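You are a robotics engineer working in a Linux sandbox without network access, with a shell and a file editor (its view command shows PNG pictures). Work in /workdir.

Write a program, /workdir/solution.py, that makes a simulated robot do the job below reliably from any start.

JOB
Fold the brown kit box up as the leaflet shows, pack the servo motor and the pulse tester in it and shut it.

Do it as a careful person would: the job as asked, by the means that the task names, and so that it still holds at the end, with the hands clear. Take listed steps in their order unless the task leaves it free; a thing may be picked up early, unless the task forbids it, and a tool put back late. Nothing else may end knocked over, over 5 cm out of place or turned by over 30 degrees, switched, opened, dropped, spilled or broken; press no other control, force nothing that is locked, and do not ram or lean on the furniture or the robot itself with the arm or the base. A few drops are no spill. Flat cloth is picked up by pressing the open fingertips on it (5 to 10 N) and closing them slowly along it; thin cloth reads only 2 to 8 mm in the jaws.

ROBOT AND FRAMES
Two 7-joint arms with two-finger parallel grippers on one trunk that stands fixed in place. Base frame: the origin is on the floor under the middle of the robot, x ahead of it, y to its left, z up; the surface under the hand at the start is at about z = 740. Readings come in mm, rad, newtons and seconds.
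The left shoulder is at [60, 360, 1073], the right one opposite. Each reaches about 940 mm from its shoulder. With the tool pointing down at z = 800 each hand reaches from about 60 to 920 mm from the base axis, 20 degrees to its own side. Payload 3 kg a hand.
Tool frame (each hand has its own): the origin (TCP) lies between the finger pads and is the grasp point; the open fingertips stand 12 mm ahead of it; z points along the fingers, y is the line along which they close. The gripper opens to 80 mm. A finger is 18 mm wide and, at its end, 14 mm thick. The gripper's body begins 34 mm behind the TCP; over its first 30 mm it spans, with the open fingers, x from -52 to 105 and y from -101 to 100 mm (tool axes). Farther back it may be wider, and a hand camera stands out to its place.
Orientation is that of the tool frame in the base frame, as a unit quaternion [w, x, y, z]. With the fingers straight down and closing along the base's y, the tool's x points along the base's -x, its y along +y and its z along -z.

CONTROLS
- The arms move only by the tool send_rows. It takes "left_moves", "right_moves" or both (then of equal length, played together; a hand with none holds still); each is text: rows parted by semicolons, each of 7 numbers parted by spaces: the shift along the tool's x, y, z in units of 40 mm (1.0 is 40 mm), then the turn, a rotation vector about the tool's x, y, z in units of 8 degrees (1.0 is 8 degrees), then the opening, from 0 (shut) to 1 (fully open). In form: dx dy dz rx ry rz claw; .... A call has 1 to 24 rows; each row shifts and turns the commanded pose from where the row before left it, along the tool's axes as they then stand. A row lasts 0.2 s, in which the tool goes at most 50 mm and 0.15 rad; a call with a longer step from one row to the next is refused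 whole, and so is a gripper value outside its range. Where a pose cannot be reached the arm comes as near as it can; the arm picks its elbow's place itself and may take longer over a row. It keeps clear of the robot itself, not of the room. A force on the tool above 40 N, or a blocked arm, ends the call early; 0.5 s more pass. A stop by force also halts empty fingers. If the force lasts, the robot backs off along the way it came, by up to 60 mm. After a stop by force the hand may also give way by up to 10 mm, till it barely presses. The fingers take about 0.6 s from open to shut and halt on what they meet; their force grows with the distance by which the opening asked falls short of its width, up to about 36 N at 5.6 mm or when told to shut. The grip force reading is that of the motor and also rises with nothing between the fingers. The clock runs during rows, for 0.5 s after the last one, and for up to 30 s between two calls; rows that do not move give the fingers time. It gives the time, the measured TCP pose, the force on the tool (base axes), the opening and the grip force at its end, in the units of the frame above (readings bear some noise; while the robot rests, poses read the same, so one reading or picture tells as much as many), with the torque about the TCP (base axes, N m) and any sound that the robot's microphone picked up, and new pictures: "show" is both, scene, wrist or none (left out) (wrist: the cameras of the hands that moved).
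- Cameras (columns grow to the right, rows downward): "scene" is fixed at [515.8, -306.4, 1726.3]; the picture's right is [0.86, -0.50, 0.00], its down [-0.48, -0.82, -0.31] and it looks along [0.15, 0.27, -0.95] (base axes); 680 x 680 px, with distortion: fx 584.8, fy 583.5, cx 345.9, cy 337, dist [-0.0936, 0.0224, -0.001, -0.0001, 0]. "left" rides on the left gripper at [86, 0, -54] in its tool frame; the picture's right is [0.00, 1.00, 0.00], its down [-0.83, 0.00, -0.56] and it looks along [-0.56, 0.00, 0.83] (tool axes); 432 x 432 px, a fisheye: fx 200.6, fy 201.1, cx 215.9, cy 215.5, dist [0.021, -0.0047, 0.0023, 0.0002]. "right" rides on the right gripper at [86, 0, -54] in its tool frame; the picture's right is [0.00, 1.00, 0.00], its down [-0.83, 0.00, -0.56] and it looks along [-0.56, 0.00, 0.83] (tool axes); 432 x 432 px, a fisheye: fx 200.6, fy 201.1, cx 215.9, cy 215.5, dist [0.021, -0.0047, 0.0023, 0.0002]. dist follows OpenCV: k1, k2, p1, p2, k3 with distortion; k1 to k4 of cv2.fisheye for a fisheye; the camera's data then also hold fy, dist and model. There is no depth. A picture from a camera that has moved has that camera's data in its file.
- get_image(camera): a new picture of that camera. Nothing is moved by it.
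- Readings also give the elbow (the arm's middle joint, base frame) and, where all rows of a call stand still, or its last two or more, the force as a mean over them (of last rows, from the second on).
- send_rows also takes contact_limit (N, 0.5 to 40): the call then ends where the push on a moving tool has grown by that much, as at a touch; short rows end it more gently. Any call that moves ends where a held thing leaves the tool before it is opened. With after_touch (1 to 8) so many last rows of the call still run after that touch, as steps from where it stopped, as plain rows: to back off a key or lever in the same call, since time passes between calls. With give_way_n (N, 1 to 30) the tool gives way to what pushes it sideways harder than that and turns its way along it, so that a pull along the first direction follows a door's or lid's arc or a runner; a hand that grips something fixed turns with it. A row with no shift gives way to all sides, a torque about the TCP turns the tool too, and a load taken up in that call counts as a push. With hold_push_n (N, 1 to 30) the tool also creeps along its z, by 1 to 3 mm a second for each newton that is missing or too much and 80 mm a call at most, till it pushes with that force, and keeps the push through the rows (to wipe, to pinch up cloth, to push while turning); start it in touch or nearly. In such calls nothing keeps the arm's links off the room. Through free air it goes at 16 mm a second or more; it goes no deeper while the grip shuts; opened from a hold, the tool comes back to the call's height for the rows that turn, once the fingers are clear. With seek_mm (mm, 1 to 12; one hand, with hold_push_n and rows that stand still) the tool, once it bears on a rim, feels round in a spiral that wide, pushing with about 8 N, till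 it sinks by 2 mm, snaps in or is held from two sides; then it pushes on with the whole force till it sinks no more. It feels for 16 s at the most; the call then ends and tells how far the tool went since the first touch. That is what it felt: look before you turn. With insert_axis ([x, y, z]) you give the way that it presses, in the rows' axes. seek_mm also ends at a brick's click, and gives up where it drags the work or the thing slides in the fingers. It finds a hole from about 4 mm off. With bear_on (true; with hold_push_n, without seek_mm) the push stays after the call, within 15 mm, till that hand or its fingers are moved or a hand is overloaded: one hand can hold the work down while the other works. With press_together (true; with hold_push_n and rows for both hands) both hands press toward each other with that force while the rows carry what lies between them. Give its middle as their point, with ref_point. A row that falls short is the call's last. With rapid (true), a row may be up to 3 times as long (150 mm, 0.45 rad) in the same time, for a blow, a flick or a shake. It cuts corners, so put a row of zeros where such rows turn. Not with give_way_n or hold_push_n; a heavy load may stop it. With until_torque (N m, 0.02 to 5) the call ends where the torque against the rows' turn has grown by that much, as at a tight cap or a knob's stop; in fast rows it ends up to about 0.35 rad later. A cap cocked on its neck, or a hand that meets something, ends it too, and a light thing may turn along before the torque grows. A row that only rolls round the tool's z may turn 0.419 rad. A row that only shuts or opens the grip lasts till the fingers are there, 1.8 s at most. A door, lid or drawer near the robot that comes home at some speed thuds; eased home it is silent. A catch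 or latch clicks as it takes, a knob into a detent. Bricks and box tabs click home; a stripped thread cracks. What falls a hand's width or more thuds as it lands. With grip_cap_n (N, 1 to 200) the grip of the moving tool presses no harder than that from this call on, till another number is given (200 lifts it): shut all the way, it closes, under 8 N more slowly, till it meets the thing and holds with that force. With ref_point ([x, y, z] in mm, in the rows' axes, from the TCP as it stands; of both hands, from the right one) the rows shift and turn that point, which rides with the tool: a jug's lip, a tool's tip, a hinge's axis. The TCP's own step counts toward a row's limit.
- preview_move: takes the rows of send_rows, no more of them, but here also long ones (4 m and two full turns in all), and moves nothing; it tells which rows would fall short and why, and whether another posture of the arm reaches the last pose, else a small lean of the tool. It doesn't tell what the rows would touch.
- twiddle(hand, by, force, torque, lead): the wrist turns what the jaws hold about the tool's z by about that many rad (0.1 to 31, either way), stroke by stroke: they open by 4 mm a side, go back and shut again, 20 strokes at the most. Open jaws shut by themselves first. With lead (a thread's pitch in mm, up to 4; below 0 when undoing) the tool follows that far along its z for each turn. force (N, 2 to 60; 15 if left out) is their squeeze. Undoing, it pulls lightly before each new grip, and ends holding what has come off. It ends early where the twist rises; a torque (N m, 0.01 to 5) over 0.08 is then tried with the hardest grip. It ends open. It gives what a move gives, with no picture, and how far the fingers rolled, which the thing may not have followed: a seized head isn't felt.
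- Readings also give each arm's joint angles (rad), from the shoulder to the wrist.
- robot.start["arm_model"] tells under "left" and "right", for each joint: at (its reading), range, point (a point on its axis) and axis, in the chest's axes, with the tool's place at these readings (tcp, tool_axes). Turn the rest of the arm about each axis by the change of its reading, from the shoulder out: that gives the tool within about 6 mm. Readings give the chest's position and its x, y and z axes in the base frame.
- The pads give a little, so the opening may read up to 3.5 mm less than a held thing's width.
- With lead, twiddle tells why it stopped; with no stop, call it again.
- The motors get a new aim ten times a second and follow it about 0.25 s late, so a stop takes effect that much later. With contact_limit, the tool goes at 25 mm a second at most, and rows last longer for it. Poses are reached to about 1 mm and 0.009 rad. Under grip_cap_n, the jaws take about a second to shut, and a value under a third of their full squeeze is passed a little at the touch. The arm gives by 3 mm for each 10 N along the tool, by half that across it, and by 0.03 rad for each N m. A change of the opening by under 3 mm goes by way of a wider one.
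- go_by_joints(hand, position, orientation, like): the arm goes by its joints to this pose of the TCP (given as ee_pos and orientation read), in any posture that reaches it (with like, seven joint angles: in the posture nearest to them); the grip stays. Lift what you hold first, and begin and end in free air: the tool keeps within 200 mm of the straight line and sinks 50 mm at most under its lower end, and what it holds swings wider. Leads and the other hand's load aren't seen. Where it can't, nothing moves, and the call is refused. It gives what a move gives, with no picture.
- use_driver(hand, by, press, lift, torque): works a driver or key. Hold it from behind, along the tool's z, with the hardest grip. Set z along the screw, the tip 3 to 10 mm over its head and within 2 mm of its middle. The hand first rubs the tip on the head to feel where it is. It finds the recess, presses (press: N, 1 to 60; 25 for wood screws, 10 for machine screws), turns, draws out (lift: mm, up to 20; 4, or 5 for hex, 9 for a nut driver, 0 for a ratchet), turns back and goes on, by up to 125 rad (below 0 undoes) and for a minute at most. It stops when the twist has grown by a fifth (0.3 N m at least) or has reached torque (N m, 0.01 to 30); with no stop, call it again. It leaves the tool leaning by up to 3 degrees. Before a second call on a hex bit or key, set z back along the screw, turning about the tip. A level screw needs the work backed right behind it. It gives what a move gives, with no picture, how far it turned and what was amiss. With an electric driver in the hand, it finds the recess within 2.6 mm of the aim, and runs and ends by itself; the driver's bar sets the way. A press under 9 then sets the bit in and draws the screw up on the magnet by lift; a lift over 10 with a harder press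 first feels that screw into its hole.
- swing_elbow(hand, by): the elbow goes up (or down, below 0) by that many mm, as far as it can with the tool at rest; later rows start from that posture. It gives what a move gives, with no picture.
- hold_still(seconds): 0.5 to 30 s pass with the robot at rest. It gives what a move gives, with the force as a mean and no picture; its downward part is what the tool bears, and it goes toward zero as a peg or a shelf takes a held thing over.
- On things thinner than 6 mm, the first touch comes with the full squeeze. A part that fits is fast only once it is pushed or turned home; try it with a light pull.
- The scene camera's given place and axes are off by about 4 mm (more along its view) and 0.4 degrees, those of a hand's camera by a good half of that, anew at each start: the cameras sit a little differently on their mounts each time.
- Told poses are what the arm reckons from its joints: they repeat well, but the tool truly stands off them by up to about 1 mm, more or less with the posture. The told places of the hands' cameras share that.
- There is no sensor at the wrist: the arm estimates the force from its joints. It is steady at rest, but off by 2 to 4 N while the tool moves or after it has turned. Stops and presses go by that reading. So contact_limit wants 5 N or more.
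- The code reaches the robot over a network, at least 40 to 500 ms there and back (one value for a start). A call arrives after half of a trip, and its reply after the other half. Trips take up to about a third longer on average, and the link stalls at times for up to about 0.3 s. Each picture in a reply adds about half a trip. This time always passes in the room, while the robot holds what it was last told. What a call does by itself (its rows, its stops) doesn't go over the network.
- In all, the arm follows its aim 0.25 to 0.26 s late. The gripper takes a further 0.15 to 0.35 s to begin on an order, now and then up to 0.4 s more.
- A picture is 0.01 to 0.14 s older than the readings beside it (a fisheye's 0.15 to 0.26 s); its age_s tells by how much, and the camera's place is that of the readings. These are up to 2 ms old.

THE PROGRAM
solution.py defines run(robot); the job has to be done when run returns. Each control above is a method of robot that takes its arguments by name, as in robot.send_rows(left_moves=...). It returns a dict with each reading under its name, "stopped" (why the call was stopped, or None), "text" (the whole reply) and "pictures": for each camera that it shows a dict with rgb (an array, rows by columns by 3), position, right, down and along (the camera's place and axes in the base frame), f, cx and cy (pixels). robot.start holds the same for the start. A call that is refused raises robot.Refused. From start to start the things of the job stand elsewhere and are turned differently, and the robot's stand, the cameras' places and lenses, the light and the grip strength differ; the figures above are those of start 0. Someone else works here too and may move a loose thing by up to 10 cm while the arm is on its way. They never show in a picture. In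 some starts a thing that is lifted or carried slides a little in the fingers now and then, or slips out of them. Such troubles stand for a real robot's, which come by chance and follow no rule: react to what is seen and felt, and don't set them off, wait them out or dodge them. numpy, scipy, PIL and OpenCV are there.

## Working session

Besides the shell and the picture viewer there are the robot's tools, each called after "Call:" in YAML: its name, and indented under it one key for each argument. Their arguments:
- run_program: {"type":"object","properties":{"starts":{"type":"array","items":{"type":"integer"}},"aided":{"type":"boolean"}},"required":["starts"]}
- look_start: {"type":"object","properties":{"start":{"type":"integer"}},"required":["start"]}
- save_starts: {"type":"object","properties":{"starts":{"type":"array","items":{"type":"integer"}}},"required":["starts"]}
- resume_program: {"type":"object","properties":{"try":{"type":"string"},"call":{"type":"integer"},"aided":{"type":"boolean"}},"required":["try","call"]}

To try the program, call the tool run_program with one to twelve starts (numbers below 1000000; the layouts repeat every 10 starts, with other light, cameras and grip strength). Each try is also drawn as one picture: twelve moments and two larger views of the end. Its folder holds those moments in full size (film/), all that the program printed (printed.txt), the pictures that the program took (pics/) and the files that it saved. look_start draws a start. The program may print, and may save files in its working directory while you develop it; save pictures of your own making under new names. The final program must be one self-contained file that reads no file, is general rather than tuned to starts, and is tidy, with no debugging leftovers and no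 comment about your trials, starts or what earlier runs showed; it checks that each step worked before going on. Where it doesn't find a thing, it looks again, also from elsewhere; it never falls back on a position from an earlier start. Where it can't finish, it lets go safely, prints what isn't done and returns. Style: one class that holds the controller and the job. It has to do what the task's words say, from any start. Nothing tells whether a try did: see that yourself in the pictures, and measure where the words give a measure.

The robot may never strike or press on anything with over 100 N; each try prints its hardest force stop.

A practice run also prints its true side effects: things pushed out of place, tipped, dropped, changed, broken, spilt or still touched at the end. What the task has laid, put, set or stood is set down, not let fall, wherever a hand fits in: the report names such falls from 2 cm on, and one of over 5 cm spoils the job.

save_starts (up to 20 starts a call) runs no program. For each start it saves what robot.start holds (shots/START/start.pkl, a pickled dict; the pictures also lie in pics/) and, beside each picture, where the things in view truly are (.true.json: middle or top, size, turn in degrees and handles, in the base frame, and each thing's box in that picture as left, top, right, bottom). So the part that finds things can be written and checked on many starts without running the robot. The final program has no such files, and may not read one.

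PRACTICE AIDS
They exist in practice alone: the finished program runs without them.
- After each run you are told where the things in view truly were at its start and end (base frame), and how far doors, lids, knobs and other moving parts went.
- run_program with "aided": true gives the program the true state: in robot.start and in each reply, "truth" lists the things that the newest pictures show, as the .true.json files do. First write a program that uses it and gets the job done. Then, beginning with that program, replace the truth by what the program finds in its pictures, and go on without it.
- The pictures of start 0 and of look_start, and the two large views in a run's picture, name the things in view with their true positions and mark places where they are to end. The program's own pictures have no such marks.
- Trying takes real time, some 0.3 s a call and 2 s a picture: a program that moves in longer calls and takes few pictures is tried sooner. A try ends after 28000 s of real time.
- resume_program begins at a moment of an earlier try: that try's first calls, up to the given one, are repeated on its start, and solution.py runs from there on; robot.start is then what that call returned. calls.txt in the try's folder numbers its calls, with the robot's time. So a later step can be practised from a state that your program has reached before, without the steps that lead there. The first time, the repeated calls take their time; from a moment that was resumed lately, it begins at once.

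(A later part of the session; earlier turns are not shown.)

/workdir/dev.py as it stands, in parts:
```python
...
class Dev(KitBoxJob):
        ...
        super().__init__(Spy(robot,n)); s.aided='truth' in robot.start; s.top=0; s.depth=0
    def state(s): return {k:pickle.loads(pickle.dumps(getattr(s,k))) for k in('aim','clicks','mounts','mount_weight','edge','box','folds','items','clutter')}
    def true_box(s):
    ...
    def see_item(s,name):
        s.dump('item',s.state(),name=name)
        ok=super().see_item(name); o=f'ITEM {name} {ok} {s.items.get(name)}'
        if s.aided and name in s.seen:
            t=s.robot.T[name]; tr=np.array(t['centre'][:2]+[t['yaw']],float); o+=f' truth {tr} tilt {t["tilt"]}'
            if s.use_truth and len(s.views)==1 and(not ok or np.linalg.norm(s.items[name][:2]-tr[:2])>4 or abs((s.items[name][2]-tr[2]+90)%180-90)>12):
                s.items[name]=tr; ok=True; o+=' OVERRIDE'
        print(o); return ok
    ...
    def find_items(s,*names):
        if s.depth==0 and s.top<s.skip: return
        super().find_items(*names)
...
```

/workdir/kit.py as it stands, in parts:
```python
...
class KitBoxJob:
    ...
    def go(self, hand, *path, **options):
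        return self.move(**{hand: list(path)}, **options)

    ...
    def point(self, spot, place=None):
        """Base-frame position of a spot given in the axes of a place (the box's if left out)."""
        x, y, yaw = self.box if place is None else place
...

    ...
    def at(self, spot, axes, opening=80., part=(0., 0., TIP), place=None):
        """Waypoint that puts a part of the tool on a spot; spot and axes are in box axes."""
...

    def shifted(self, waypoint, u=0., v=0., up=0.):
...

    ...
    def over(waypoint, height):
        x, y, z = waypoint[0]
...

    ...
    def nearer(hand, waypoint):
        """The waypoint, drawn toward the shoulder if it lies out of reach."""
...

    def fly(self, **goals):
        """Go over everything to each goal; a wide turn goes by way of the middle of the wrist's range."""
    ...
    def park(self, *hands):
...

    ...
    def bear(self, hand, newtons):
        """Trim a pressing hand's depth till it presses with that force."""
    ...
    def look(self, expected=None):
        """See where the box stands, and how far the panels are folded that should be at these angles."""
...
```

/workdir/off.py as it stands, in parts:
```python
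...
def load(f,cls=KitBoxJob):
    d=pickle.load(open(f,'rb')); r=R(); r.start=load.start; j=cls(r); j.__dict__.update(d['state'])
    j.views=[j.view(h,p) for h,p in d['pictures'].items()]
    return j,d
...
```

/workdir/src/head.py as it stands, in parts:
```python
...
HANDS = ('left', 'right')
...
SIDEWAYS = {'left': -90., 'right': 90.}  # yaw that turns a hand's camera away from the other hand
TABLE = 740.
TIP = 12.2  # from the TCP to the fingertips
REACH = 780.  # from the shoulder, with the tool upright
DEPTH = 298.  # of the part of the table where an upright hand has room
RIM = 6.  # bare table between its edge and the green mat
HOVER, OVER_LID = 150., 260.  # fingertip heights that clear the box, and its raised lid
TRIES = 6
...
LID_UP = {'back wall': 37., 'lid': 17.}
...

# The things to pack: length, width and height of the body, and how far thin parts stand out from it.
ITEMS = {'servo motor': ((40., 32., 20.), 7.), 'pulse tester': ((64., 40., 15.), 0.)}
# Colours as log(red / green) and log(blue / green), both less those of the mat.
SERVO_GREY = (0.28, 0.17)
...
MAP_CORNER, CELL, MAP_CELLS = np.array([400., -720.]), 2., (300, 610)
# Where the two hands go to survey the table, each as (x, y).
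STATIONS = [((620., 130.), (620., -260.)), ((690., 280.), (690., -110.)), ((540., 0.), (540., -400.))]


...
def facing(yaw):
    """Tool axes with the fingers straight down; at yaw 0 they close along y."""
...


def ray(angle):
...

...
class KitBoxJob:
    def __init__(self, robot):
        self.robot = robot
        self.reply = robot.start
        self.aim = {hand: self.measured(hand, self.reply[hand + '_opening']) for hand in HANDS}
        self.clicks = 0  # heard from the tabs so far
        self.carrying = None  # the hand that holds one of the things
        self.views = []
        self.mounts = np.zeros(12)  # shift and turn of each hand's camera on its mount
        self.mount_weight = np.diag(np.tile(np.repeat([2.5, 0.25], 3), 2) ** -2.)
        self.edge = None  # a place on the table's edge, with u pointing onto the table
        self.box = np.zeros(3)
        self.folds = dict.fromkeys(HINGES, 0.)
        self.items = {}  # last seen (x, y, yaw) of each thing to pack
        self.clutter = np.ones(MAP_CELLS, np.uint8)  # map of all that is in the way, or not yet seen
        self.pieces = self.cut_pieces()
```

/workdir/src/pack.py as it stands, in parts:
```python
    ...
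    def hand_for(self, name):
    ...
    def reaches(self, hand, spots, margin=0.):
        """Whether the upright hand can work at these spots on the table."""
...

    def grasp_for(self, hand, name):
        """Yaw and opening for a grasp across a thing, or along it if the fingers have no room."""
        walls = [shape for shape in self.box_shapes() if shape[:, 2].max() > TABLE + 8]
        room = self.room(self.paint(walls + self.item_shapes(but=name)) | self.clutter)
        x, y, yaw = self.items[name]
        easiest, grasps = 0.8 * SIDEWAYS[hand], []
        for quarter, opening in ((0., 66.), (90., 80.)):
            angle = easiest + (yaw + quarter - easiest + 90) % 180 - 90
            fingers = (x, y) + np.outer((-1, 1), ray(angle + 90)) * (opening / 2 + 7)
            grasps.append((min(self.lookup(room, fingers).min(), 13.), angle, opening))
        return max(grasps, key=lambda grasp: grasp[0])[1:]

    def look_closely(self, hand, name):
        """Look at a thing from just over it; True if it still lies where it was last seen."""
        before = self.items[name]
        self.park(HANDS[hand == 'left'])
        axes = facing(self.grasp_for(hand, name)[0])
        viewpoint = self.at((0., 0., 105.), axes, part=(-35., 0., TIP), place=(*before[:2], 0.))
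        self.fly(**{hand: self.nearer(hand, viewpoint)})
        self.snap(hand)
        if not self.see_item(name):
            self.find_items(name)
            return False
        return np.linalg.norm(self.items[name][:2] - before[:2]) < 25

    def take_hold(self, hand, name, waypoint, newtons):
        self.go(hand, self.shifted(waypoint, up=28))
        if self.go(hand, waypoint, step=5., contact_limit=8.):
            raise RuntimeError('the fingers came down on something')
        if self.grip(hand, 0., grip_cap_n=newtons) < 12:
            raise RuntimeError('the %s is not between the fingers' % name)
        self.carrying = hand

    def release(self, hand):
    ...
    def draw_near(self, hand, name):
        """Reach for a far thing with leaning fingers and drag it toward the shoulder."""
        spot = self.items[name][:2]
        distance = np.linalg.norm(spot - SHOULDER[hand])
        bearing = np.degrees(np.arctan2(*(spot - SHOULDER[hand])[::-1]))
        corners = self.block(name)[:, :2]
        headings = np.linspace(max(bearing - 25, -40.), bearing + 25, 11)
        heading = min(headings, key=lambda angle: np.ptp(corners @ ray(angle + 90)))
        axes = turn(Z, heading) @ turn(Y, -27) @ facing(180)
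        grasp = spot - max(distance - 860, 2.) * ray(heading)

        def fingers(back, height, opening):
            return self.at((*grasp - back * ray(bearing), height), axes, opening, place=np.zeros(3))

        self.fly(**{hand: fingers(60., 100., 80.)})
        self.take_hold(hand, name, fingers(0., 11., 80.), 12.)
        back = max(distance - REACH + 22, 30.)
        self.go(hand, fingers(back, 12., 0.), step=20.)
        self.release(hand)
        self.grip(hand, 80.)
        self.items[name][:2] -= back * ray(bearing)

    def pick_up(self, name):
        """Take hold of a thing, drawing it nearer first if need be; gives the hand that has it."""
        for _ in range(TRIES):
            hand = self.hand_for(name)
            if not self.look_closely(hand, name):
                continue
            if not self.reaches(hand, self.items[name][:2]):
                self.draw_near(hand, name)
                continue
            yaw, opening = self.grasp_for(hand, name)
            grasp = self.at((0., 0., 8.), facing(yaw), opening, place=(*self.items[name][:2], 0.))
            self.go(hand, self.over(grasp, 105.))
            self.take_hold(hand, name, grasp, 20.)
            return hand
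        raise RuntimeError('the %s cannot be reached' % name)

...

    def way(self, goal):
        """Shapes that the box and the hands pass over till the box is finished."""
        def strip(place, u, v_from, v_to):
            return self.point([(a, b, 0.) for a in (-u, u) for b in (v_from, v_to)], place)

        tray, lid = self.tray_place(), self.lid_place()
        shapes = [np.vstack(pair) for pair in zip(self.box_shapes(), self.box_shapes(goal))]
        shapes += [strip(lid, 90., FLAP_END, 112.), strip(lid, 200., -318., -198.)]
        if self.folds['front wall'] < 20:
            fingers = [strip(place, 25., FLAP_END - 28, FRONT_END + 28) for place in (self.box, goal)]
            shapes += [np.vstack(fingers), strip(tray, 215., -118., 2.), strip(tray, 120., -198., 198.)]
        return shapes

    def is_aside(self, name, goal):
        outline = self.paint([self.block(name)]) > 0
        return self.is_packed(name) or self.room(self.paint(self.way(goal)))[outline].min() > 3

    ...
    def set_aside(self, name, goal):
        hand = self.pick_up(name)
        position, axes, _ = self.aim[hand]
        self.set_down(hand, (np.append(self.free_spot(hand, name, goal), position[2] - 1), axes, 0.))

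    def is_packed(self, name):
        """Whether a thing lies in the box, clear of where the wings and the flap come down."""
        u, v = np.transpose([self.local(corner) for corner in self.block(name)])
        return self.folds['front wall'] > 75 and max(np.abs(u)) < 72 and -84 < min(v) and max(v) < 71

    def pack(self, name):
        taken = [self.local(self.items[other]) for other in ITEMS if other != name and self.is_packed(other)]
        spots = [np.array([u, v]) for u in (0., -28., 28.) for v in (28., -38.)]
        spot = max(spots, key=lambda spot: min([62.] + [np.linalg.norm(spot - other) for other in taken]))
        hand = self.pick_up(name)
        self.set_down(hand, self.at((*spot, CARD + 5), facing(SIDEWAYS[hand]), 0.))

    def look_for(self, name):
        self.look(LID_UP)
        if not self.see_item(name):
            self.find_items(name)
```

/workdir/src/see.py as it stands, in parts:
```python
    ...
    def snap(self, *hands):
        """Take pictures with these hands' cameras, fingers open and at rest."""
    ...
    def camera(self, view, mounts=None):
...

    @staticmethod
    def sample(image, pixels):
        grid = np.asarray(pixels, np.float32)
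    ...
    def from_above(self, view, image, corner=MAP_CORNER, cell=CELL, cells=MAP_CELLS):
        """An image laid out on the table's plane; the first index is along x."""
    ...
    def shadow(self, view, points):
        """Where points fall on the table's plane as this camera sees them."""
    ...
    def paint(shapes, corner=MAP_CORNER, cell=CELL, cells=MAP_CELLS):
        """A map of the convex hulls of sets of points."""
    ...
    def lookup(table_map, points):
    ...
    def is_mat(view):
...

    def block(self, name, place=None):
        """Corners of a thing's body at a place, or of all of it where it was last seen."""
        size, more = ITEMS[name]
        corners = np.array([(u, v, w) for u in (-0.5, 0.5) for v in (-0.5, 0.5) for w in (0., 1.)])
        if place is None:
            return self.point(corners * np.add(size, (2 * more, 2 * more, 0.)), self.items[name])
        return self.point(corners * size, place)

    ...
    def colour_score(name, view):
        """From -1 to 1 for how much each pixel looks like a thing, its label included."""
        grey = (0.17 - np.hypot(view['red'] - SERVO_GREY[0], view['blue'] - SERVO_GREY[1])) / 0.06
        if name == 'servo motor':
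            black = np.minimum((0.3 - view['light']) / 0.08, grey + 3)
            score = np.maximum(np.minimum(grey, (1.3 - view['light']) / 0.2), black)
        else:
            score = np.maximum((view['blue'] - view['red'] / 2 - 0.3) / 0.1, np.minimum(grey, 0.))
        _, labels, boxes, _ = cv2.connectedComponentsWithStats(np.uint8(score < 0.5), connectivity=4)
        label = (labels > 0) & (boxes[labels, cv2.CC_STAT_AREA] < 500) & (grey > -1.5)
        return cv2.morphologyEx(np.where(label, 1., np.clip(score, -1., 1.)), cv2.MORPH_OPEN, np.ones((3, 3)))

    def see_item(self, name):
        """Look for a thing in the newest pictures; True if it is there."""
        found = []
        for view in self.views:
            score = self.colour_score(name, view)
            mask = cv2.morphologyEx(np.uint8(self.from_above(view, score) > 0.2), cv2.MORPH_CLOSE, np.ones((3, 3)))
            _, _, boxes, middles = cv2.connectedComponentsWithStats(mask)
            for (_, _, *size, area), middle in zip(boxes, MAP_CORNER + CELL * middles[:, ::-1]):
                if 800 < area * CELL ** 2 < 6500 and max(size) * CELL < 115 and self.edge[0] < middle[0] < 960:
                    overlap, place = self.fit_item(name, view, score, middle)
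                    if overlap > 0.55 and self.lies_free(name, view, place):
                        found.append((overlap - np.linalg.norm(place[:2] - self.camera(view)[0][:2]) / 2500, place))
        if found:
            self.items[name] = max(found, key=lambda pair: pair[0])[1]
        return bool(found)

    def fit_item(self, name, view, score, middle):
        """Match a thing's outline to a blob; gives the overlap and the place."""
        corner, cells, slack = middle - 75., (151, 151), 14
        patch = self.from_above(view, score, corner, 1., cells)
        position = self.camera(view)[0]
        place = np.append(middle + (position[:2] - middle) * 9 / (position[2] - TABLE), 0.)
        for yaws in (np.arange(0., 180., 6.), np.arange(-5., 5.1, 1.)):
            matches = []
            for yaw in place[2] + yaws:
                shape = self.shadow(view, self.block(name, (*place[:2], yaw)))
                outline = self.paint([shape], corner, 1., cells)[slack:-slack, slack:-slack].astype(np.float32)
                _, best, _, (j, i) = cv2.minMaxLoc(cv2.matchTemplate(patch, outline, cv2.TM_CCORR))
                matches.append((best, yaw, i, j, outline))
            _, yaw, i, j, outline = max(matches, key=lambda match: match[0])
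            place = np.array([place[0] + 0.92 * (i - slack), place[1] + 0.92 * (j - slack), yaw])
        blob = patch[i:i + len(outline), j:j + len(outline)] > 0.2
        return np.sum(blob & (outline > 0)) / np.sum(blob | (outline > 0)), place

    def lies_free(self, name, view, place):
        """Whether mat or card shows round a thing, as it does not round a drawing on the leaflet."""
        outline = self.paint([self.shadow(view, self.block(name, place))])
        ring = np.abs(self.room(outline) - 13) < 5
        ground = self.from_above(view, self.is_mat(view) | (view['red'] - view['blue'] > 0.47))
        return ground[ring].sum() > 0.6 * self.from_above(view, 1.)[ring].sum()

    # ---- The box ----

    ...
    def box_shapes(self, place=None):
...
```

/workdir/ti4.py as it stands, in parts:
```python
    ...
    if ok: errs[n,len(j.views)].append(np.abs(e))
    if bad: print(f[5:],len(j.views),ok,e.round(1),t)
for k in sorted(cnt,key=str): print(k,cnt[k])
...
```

View /workdir/v/s.png

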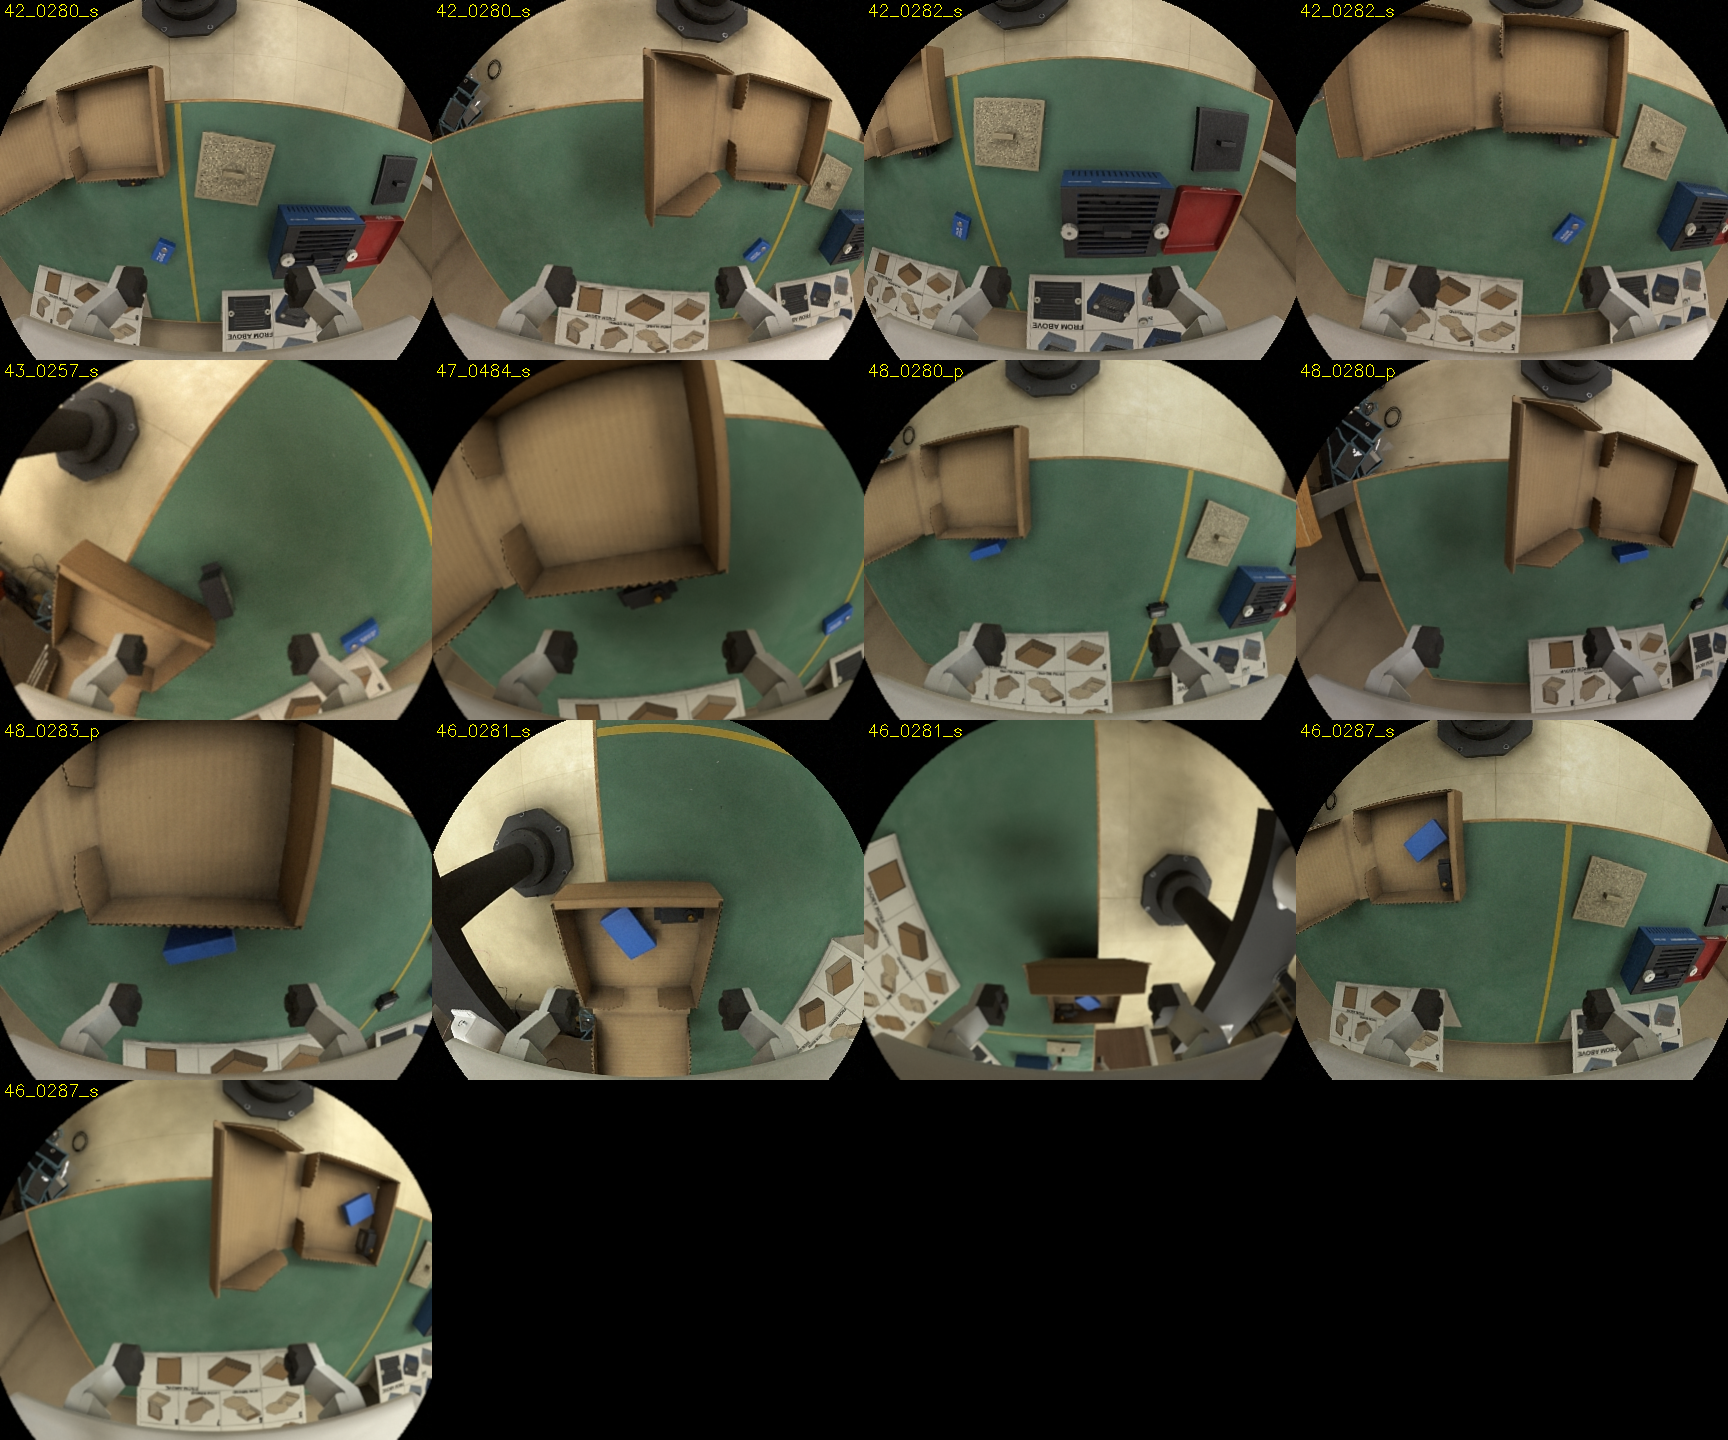

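```bash
cd /workdir; cp -r src src_041; python3 - <<'E'
def sub(p,a,b,n=1):
    s=open(p).read(); assert s.count(a)==1,(p,a); open(p,'w').write(s.replace(a,b))
def cut(p,a,b,new):
    s=open(p).read(); i=s.index(a); j=s.index(b,i); open(p,'w').write(s[:i]+new+s[j:])
cut('src/head.py',"# The things to pack","# Colours as","""# The things to pack: length, width and height of the body, lying flat and standing on edge.
ITEMS = {'servo motor': [(40., 32., 20.), (44., 20., 36.)], 'pulse tester': [(64., 40., 15.), (64., 16., 40.)]}
STANDING_OUT = {'servo motor': 7., 'pulse tester': 0.}  # thin parts, beyond the body
""")
sub('src/head.py',"TIP = 12.2  # from the TCP to the fingertips\n","TIP = 12.2  # from the TCP to the fingertips\nLENS = 86.  # from the TCP to the hand's camera, along the tool's x\n")
sub('src/head.py',"""STATIONS = [((620., 130.), (620., -260.)), ((690., 280.), (690., -110.)), ((540., 0.), (540., -400.))]
""","""STATIONS = [((620., 130.), (620., -260.)), ((690., 280.), (690., -110.)), ((770., 150.), (770., -240.)),
            ((540., 0.), (540., -400.))]
""")
sub('src/head.py',"        self.clutter =","        self.sizes = {}  # and its size as it lay then\n        self.clutter =")
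cut('src/see.py',"    def block(self","    @staticmethod\n    def colour_score",'''    def block(self, place, size):
        return self.point(np.multiply(list(itertools.product((-0.5, 0.5), (-0.5, 0.5), (0., 1.))), size), place)

    def extent(self, name):
        """A thing's size as it lies, thin parts included."""
        return np.add(self.sizes[name], 2 * STANDING_OUT[name] * (X + Y))

    def item_shape(self, name):
        return self.block(self.items[name], self.extent(name))

    def item_shapes(self, but=None):
        return [self.item_shape(name) for name in self.items if name != but]

    def walls(self):
        return [shape for shape in self.box_shapes() if shape[:, 2].max() > TABLE + 20]

''')
cut('src/see.py',"    def see_item(self","    # ---- The box ----",'''    def see_item(self, name):
        """Look for a thing in the newest pictures; True if it is there."""
        found = []
        for view in self.views:
            score, position = self.colour_score(name, view), self.camera(view)[0]
            for middle in self.blobs(view, score):
                aside = np.linalg.norm(middle - position[:2]) / (position[2] - TABLE)
                for size, doubt in zip(ITEMS[name], (0., 0.12 * aside)) if aside < 1.4 else ():
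                    overlap, place = self.fit_item(size, view, score, middle)
                    if overlap > 0.55 and self.lies_free(view, self.block(place, size)):
                        found.append((overlap - doubt - aside / 8, place, size))
        if found:
            _, self.items[name], self.sizes[name] = max(found, key=lambda sighting: sighting[0])
        return bool(found)

    def blobs(self, view, score):
        """Middles of the patches on the table that score well and have about the size of a thing."""
        mask = cv2.morphologyEx(np.uint8(self.from_above(view, score) > 0.2), cv2.MORPH_CLOSE, np.ones((3, 3)))
        _, _, boxes, middles = cv2.connectedComponentsWithStats(mask)
        return [middle for (_, _, *size, area), middle in zip(boxes, MAP_CORNER + CELL * middles[:, ::-1])
                if 500 < area * CELL ** 2 < 6500 and max(size) * CELL < 115 and self.edge[0] - 60 < middle[0] < 960]

    def fit_item(self, size, view, score, middle):
        """Match a block's outline to a blob that a wall may partly hide; gives the overlap and the place."""
        corner, cells, slack = middle - 80., (161, 161), 16
        patch = self.from_above(view, score, corner, 1., cells)
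        hidden = (self.paint([self.shadow(view, wall) for wall in self.walls()], corner, 1., cells) > 0) & (patch < 0)
        patch[hidden] = -0.2
        position = self.camera(view)[0]
        place = np.append(middle + (position[:2] - middle) * size[2] / 2 / (position[2] - TABLE), 0.)
        for yaws in (np.arange(0., 180., 6.), np.arange(-5., 5.1, 1.)):
            matches = []
            for yaw in place[2] + yaws:
                shape = self.shadow(view, self.block((*place[:2], yaw), size))
                outline = self.paint([shape], corner, 1., cells)[slack:-slack, slack:-slack].astype(np.float32)
                _, best, _, (j, i) = cv2.minMaxLoc(cv2.matchTemplate(patch, outline, cv2.TM_CCORR))
                matches.append((best, yaw, i, j, outline))
            _, yaw, i, j, outline = max(matches, key=lambda match: match[0])
            place = np.array([place[0] + 0.9 * (i - slack), place[1] + 0.9 * (j - slack), yaw])
        window = slice(i, i + len(outline)), slice(j, j + len(outline))
        blob, outline = patch[window] > 0.2, outline > 0
        return np.sum(blob & outline) / (np.sum(blob | outline) - 0.7 * np.sum(outline & hidden[window])), place

    def lies_free(self, view, shape):
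        """Whether mat or card shows round a shape, as it does not round a part of something else."""
        ring = np.abs(self.room(self.paint([self.shadow(view, shape)])) - 13) < 5
        ground = self.from_above(view, self.is_mat(view) | (view['red'] - view['blue'] > 0.47))
        return ground[ring].mean() > 0.55

''')
sub('src/see.py',"grey + 3)","grey + 2.4)")
cut('src/pack.py',"    def grasp_for(","    def take_hold(",'''    def room_around(self, name):
        return self.room(self.paint(self.walls() + self.item_shapes(but=name)) | self.clutter)

    def grasp_for(self, hand, name):
        """A grasp across a thing, or along it if the fingers have no room; None if neither has."""
        room, easiest, grasps = self.room_around(name), 0.8 * SIDEWAYS[hand], []
        x, y, yaw = self.items[name]
        for offset, quarter in itertools.product((0., -6., 6.), (0, 1)):
            place = x, y, easiest + (yaw + 90 * quarter - easiest + 90) % 180 - 90
            opening = min(self.extent(name)[1 - quarter] + 24, 80.)
            fingers = [(offset + u, side * (opening / 2 + v), 0.) for u in (-9, 9) for v in (0, 9, 18) for side in (-1, 1)]
            clearance = min(self.lookup(room, self.point(fingers, place)).min(), 8.) - abs(offset) / 4
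            grasps.append((clearance, self.at((offset, 0., 8.), facing(0), opening, place=place)))
        clearance, grasp = max(grasps, key=lambda pair: pair[0])
        return grasp if clearance > 2 else None

    def locate(self, name):
        """Measure a thing from straight above, where no wall hides it; gives the hand that did."""
        for _ in range(TRIES):
            hand, before = self.hand_for(name), self.items[name][:2]
            self.park(HANDS[hand == 'left'])
            axes = facing(SIDEWAYS[hand] * 5 / 3)
            viewpoint = self.at((0., 0., HOVER), axes, part=(LENS, 0., TIP), place=(*before, 0.))
            self.fly(**{hand: self.nearer(hand, viewpoint)})
            self.snap(hand)
            if not self.see_item(name):
                self.find_items(name)
            elif np.linalg.norm(self.items[name][:2] - before) < 25:
                return hand
        raise RuntimeError('the %s cannot be made out' % name)

''')
sub('src/pack.py',"corners = self.block(name)[:, :2]","corners = self.item_shape(name)[:, :2]")
cut('src/pack.py',"    def pick_up(","    def way(",'''    def coax_out(self, hand, name):
        """Lay the shut fingers on a thing that leaves them no room, and draw it into the open."""
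        spot, room = self.items[name][:2], self.room_around(name)
        ways = [np.outer((12., 24., 36.), ray(angle)) for angle in range(0, 360, 30)]
        way = max(ways, key=lambda way: self.lookup(room, spot + way).sum())
        above, onto = (self.at((*spot, height), facing(SIDEWAYS[hand]), 0., place=np.zeros(3)) for height in (75., 9.))
        self.go(hand, self.over(above, HOVER), above)
        if self.go(hand, onto, step=4., contact_limit=5.):
            self.bear(hand, 6.)
            position, axes, _ = self.aim[hand]
            self.go(hand, (position + np.append(way[-1], 0.), axes, 0.), step=6.)
            self.items[name][:2] += way[-1]

    def pick_up(self, name):
        """Take hold of a thing, first moving it to where that can be done; gives the hand that has it."""
        for _ in range(TRIES):
            hand = self.locate(name)
            grasp = self.grasp_for(hand, name)
            if not self.reaches(hand, self.items[name][:2]):
                self.draw_near(hand, name)
            elif grasp is None:
                self.coax_out(hand, name)
            else:
                self.go(hand, self.over(grasp, HOVER))
                self.take_hold(hand, name, grasp, 20.)
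                return hand
        raise RuntimeError('the %s cannot be reached' % name)

    def set_down(self, hand, name, goal):
        """Carry a thing low, rising only where it has to pass a wall, and set it down."""
        start, room, path = self.aim[hand], self.room(self.paint(self.walls())), []
        spin = Rotation.from_matrix(start[1].T @ goal[1]).as_rotvec()
        for t in np.linspace(0., 1., int(np.linalg.norm(goal[0] - start[0]) / 30) + 2):
            position = start[0] + t * (goal[0] - start[0])
            axes = start[1] @ Rotation.from_rotvec(min(1.6 * t, 1.) * spin).as_matrix()
            height = np.interp(self.lookup(room, position), [85., 130.], [72., 40.])
            path.append(self.over((position, axes, 0.), height))
        self.go(hand, *path, self.shifted(goal, up=24), step=32.)
        self.go(hand, goal, step=5., contact_limit=7.)
        self.release(hand)
        self.items[name][:2] = goal[0][:2]

''')
sub('src/pack.py',"self.paint([self.block(name)])","self.paint([self.item_shape(name)])")
sub('src/pack.py',"for corner in self.block(name)]","for corner in self.item_shape(name)]")
sub('src/pack.py',"self.set_down(hand, (np.append","self.set_down(hand, name, (np.append")
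sub('src/pack.py',"self.set_down(hand, self.at","self.set_down(hand, name, self.at")
cut('src/pack.py',"    def look_for(","\n    def look_for(" if False else "            self.find_items(name)\n\n","    def look_for(self, name):\n        self.look(LID_UP)\n        self.locate(name)\n@@")
s=open('src/pack.py').read(); open('src/pack.py','w').write(s.replace("@@            self.find_items(name)\n",""))
sub('dev.py',"'items','clutter'","'items','sizes','clutter'")
sub('dev.py',"o=f'ITEM {name} {ok} {s.items.get(name)}'","o=f'ITEM {name} {ok} {s.items.get(name)} {\"EDGE\" if ok and s.sizes[name][2]>30 else \"\"}'")
E
src/build.sh; tail -22 src/pack.py; awk 'length>120{print FILENAME": "FNR": "$0}' src/*.py; sed -i "s/if bad: print(f\[5:\],len(j.views),ok,e.round(1),t)/edge=ok and j.sizes[n][2]>30; tilt=d['T'][n]['tilt']\n    if bad or edge!=(45<tilt<135): print(f[5:],len(j.views),ok,e.round(1),t,tilt,'EDGE'*edge)/" ti4.py; sed -i "s/j.__dict__.update(d\['state'\])/j.__dict__.update(d['state']); j.sizes={**{n:ITEMS[n][0] for n in ITEMS},**j.sizes}/" off.py;  (python3 ti4.py 'runs/03[3-9]*' 'runs/040*' > /tmp/a.txt & python3 ti4.py 'runs/041*' > /tmp/b.txt; wait); cat /tmp/a.txt /tmp/b.txt
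```

```text
    def set_aside(self, name, goal):
        hand = self.pick_up(name)
        position, axes, _ = self.aim[hand]
        self.set_down(hand, name, (np.append(self.free_spot(hand, name, goal), position[2] - 1), axes, 0.))

    def is_packed(self, name):
        """Whether a thing lies in the box, clear of where the wings and the flap come down."""
        u, v = np.transpose([self.local(corner) for corner in self.item_shape(name)])
        return self.folds['front wall'] > 75 and max(np.abs(u)) < 72 and -84 < min(v) and max(v) < 71

    def pack(self, name):
        taken = [self.local(self.items[other]) for other in ITEMS if other != name and self.is_packed(other)]
        spots = [np.array([u, v]) for u in (0., -28., 28.) for v in (28., -38.)]
        spot = max(spots, key=lambda spot: min([62.] + [np.linalg.norm(spot - other) for other in taken]))
        hand = self.pick_up(name)
        self.set_down(hand, name, self.at((*spot, CARD + 5), facing(SIDEWAYS[hand]), 0.))

    def look_for(self, name):
        self.look(LID_UP)
        self.locate(name)

src/pack.py: 22:             fingers = [(offset + u, side * (opening / 2 + v), 0.) for u in (-9, 9) for v in (0, 9, 18) for side in (-1, 1)]
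034_start2/item_0007_s.pkl 2 False [0. 0. 0.] [893. -98.  45.] 0 
035_start2/item_0007_s.pkl 2 False [0. 0. 0.] [893. -98.  45.] 0 
035_start5/item_0272_s.pkl 2 True [ 2.8 -9.9  3. ] [620. -25.  86.] 0 
035_start8/item_0008_s.pkl 2 False [0. 0. 0.] [846. 310. 101.] 0 
038_start2/item_0007_s.pkl 2 False [0. 0. 0.] [893. -98.  45.] 0 
038_start2/item_0141_s.pkl 2 False [0. 0. 0.] [893. -98.  45.] 0 
038_start2/item_0192_s.pkl 2 False [0. 0. 0.] [893. -98.  45.] 0 
038_start2/item_0243_s.pkl 2 False [0. 0. 0.] [893. -98.  45.] 0 
038_start8/item_0008_s.pkl 2 False [0. 0. 0.] [846. 310. 101.] 0 
038_start8/item_0241_s.pkl 2 False [0. 0. 0.] [846. 310. 101.] 0 
040_start22/item_0007_s.pkl 2 False [0. 0. 0.] [893. -98.  45.] 0 
040_start22/item_0138_s.pkl 2 False [0. 0. 0.] [893. -98.  45.] 0 
040_start24/item_0288_s.pkl 1 False [0. 0. 0.] [573.  -9. -93.] 0 
('pulse tester', 1, 'ok') 26
('pulse tester', 2, 'ok') 83
('servo motor', 1, 'miss') 1
('servo motor', 1, 'ok') 32
('servo motor', 2, 'miss') 11
('servo motor', 2, 'off') 1
('servo motor', 2, 'ok') 97
('pulse tester', 2) [2.1 1.  1. ] [3.3 3.6 1.8]
('servo motor', 2) [3.  2.7 3. ] [ 5.6  4.6 12. ]
('servo motor', 1) [2.  2.8 1. ] [4.7 5.  2. ]
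('pulse tester', 1) [1.8 1.4 0. ] [3.  2.4 1. ]
041_start32/item_0007_s.pkl 2 False [0. 0. 0.] [893. -98.  45.] 0 
041_start32/item_0143_s.pkl 2 False [0. 0. 0.] [893. -98.  45.] 0 
041_start32/item_0145_s.pkl 2 True [  5.   -3.3 -17. ] [893. -98.  45.] 0 
041_start36/item_0275_s.pkl 2 True [ -3.9 -10.   -1. ] [572. -74. -94.] 0 
041_start37/item_0256_s.pkl 2 False [0. 0. 0.] [735. 255. 175.] 0 
041_start38/item_0008_s.pkl 2 True [13.5  1.8 87. ] [846. 310. 101.] 0 
041_start38/item_0139_s.pkl 2 True [ 12.9   2.1 -90. ] [846. 310. 101.] 0 
041_start38/item_0141_s.pkl 2 True [13.5  1.8 86. ] [846. 310. 101.] 0 
041_start38/item_0190_s.pkl 2 True [13.8  2.4 87. ] [846. 310. 101.] 0 
041_start38/item_0239_s.pkl 2 False [0. 0. 0.] [846. 310. 101.] 0 
('pulse tester', 1, 'ok') 18
('pulse tester', 2, 'ok') 61
('servo motor', 1, 'ok') 20
('servo motor', 2, 'miss') 4
('servo motor', 2, 'off') 6
('servo motor', 2, 'ok') 62
('pulse tester', 2) [1.4 0.7 1. ] [3.6 5.5 3. ]
('servo motor', 2) [3.4 3.2 3. ] [ 5.2  4.9 11.3]
('servo motor', 1) [1.9 2.9 1. ] [3.5 4.3 2. ]
('pulse tester', 1) [0.8 0.9 0. ] [2.4 2.9 1. ]
```

```bash
cd /workdir; ls; wc -l src/*.py kit.py; cat solution.py; cat src/build.sh
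```

```text
__pycache__
cam.py
dev.py
drop.py
edge0.py
geo0.py
job.py
kin.py
kit.py
lg.sh
lg2.sh
lib.py
mont.py
off.py
pics
reach.py
runs
sheet.py
shots
solution.py
src
src_041
st.sh
start0
t1.py
t2.py
t3.py
t4.py
t5.py
t6.py
t7.py
tc1.py
ti1.py
ti2.py
ti3.py
ti4.py
ti5.py
ti6.py
tv1.py
tv2.py
tv3.py
tv4.py
tv5.py
v
   325 src/fold.py
   116 src/head.py
    74 src/look.py
   192 src/motion.py
   166 src/pack.py
   411 src/see.py
   133 src/top.py
  1417 kit.py
  2834 total
import sys; sys.path.insert(0,'/workdir')
import dev, drop
def run(robot): dev.play(robot,cls=drop.Drop,use_truth=False)
#!/bin/bash
cd /workdir/src; cat head.py motion.py see.py look.py fold.py pack.py top.py > /workdir/kit.py
```

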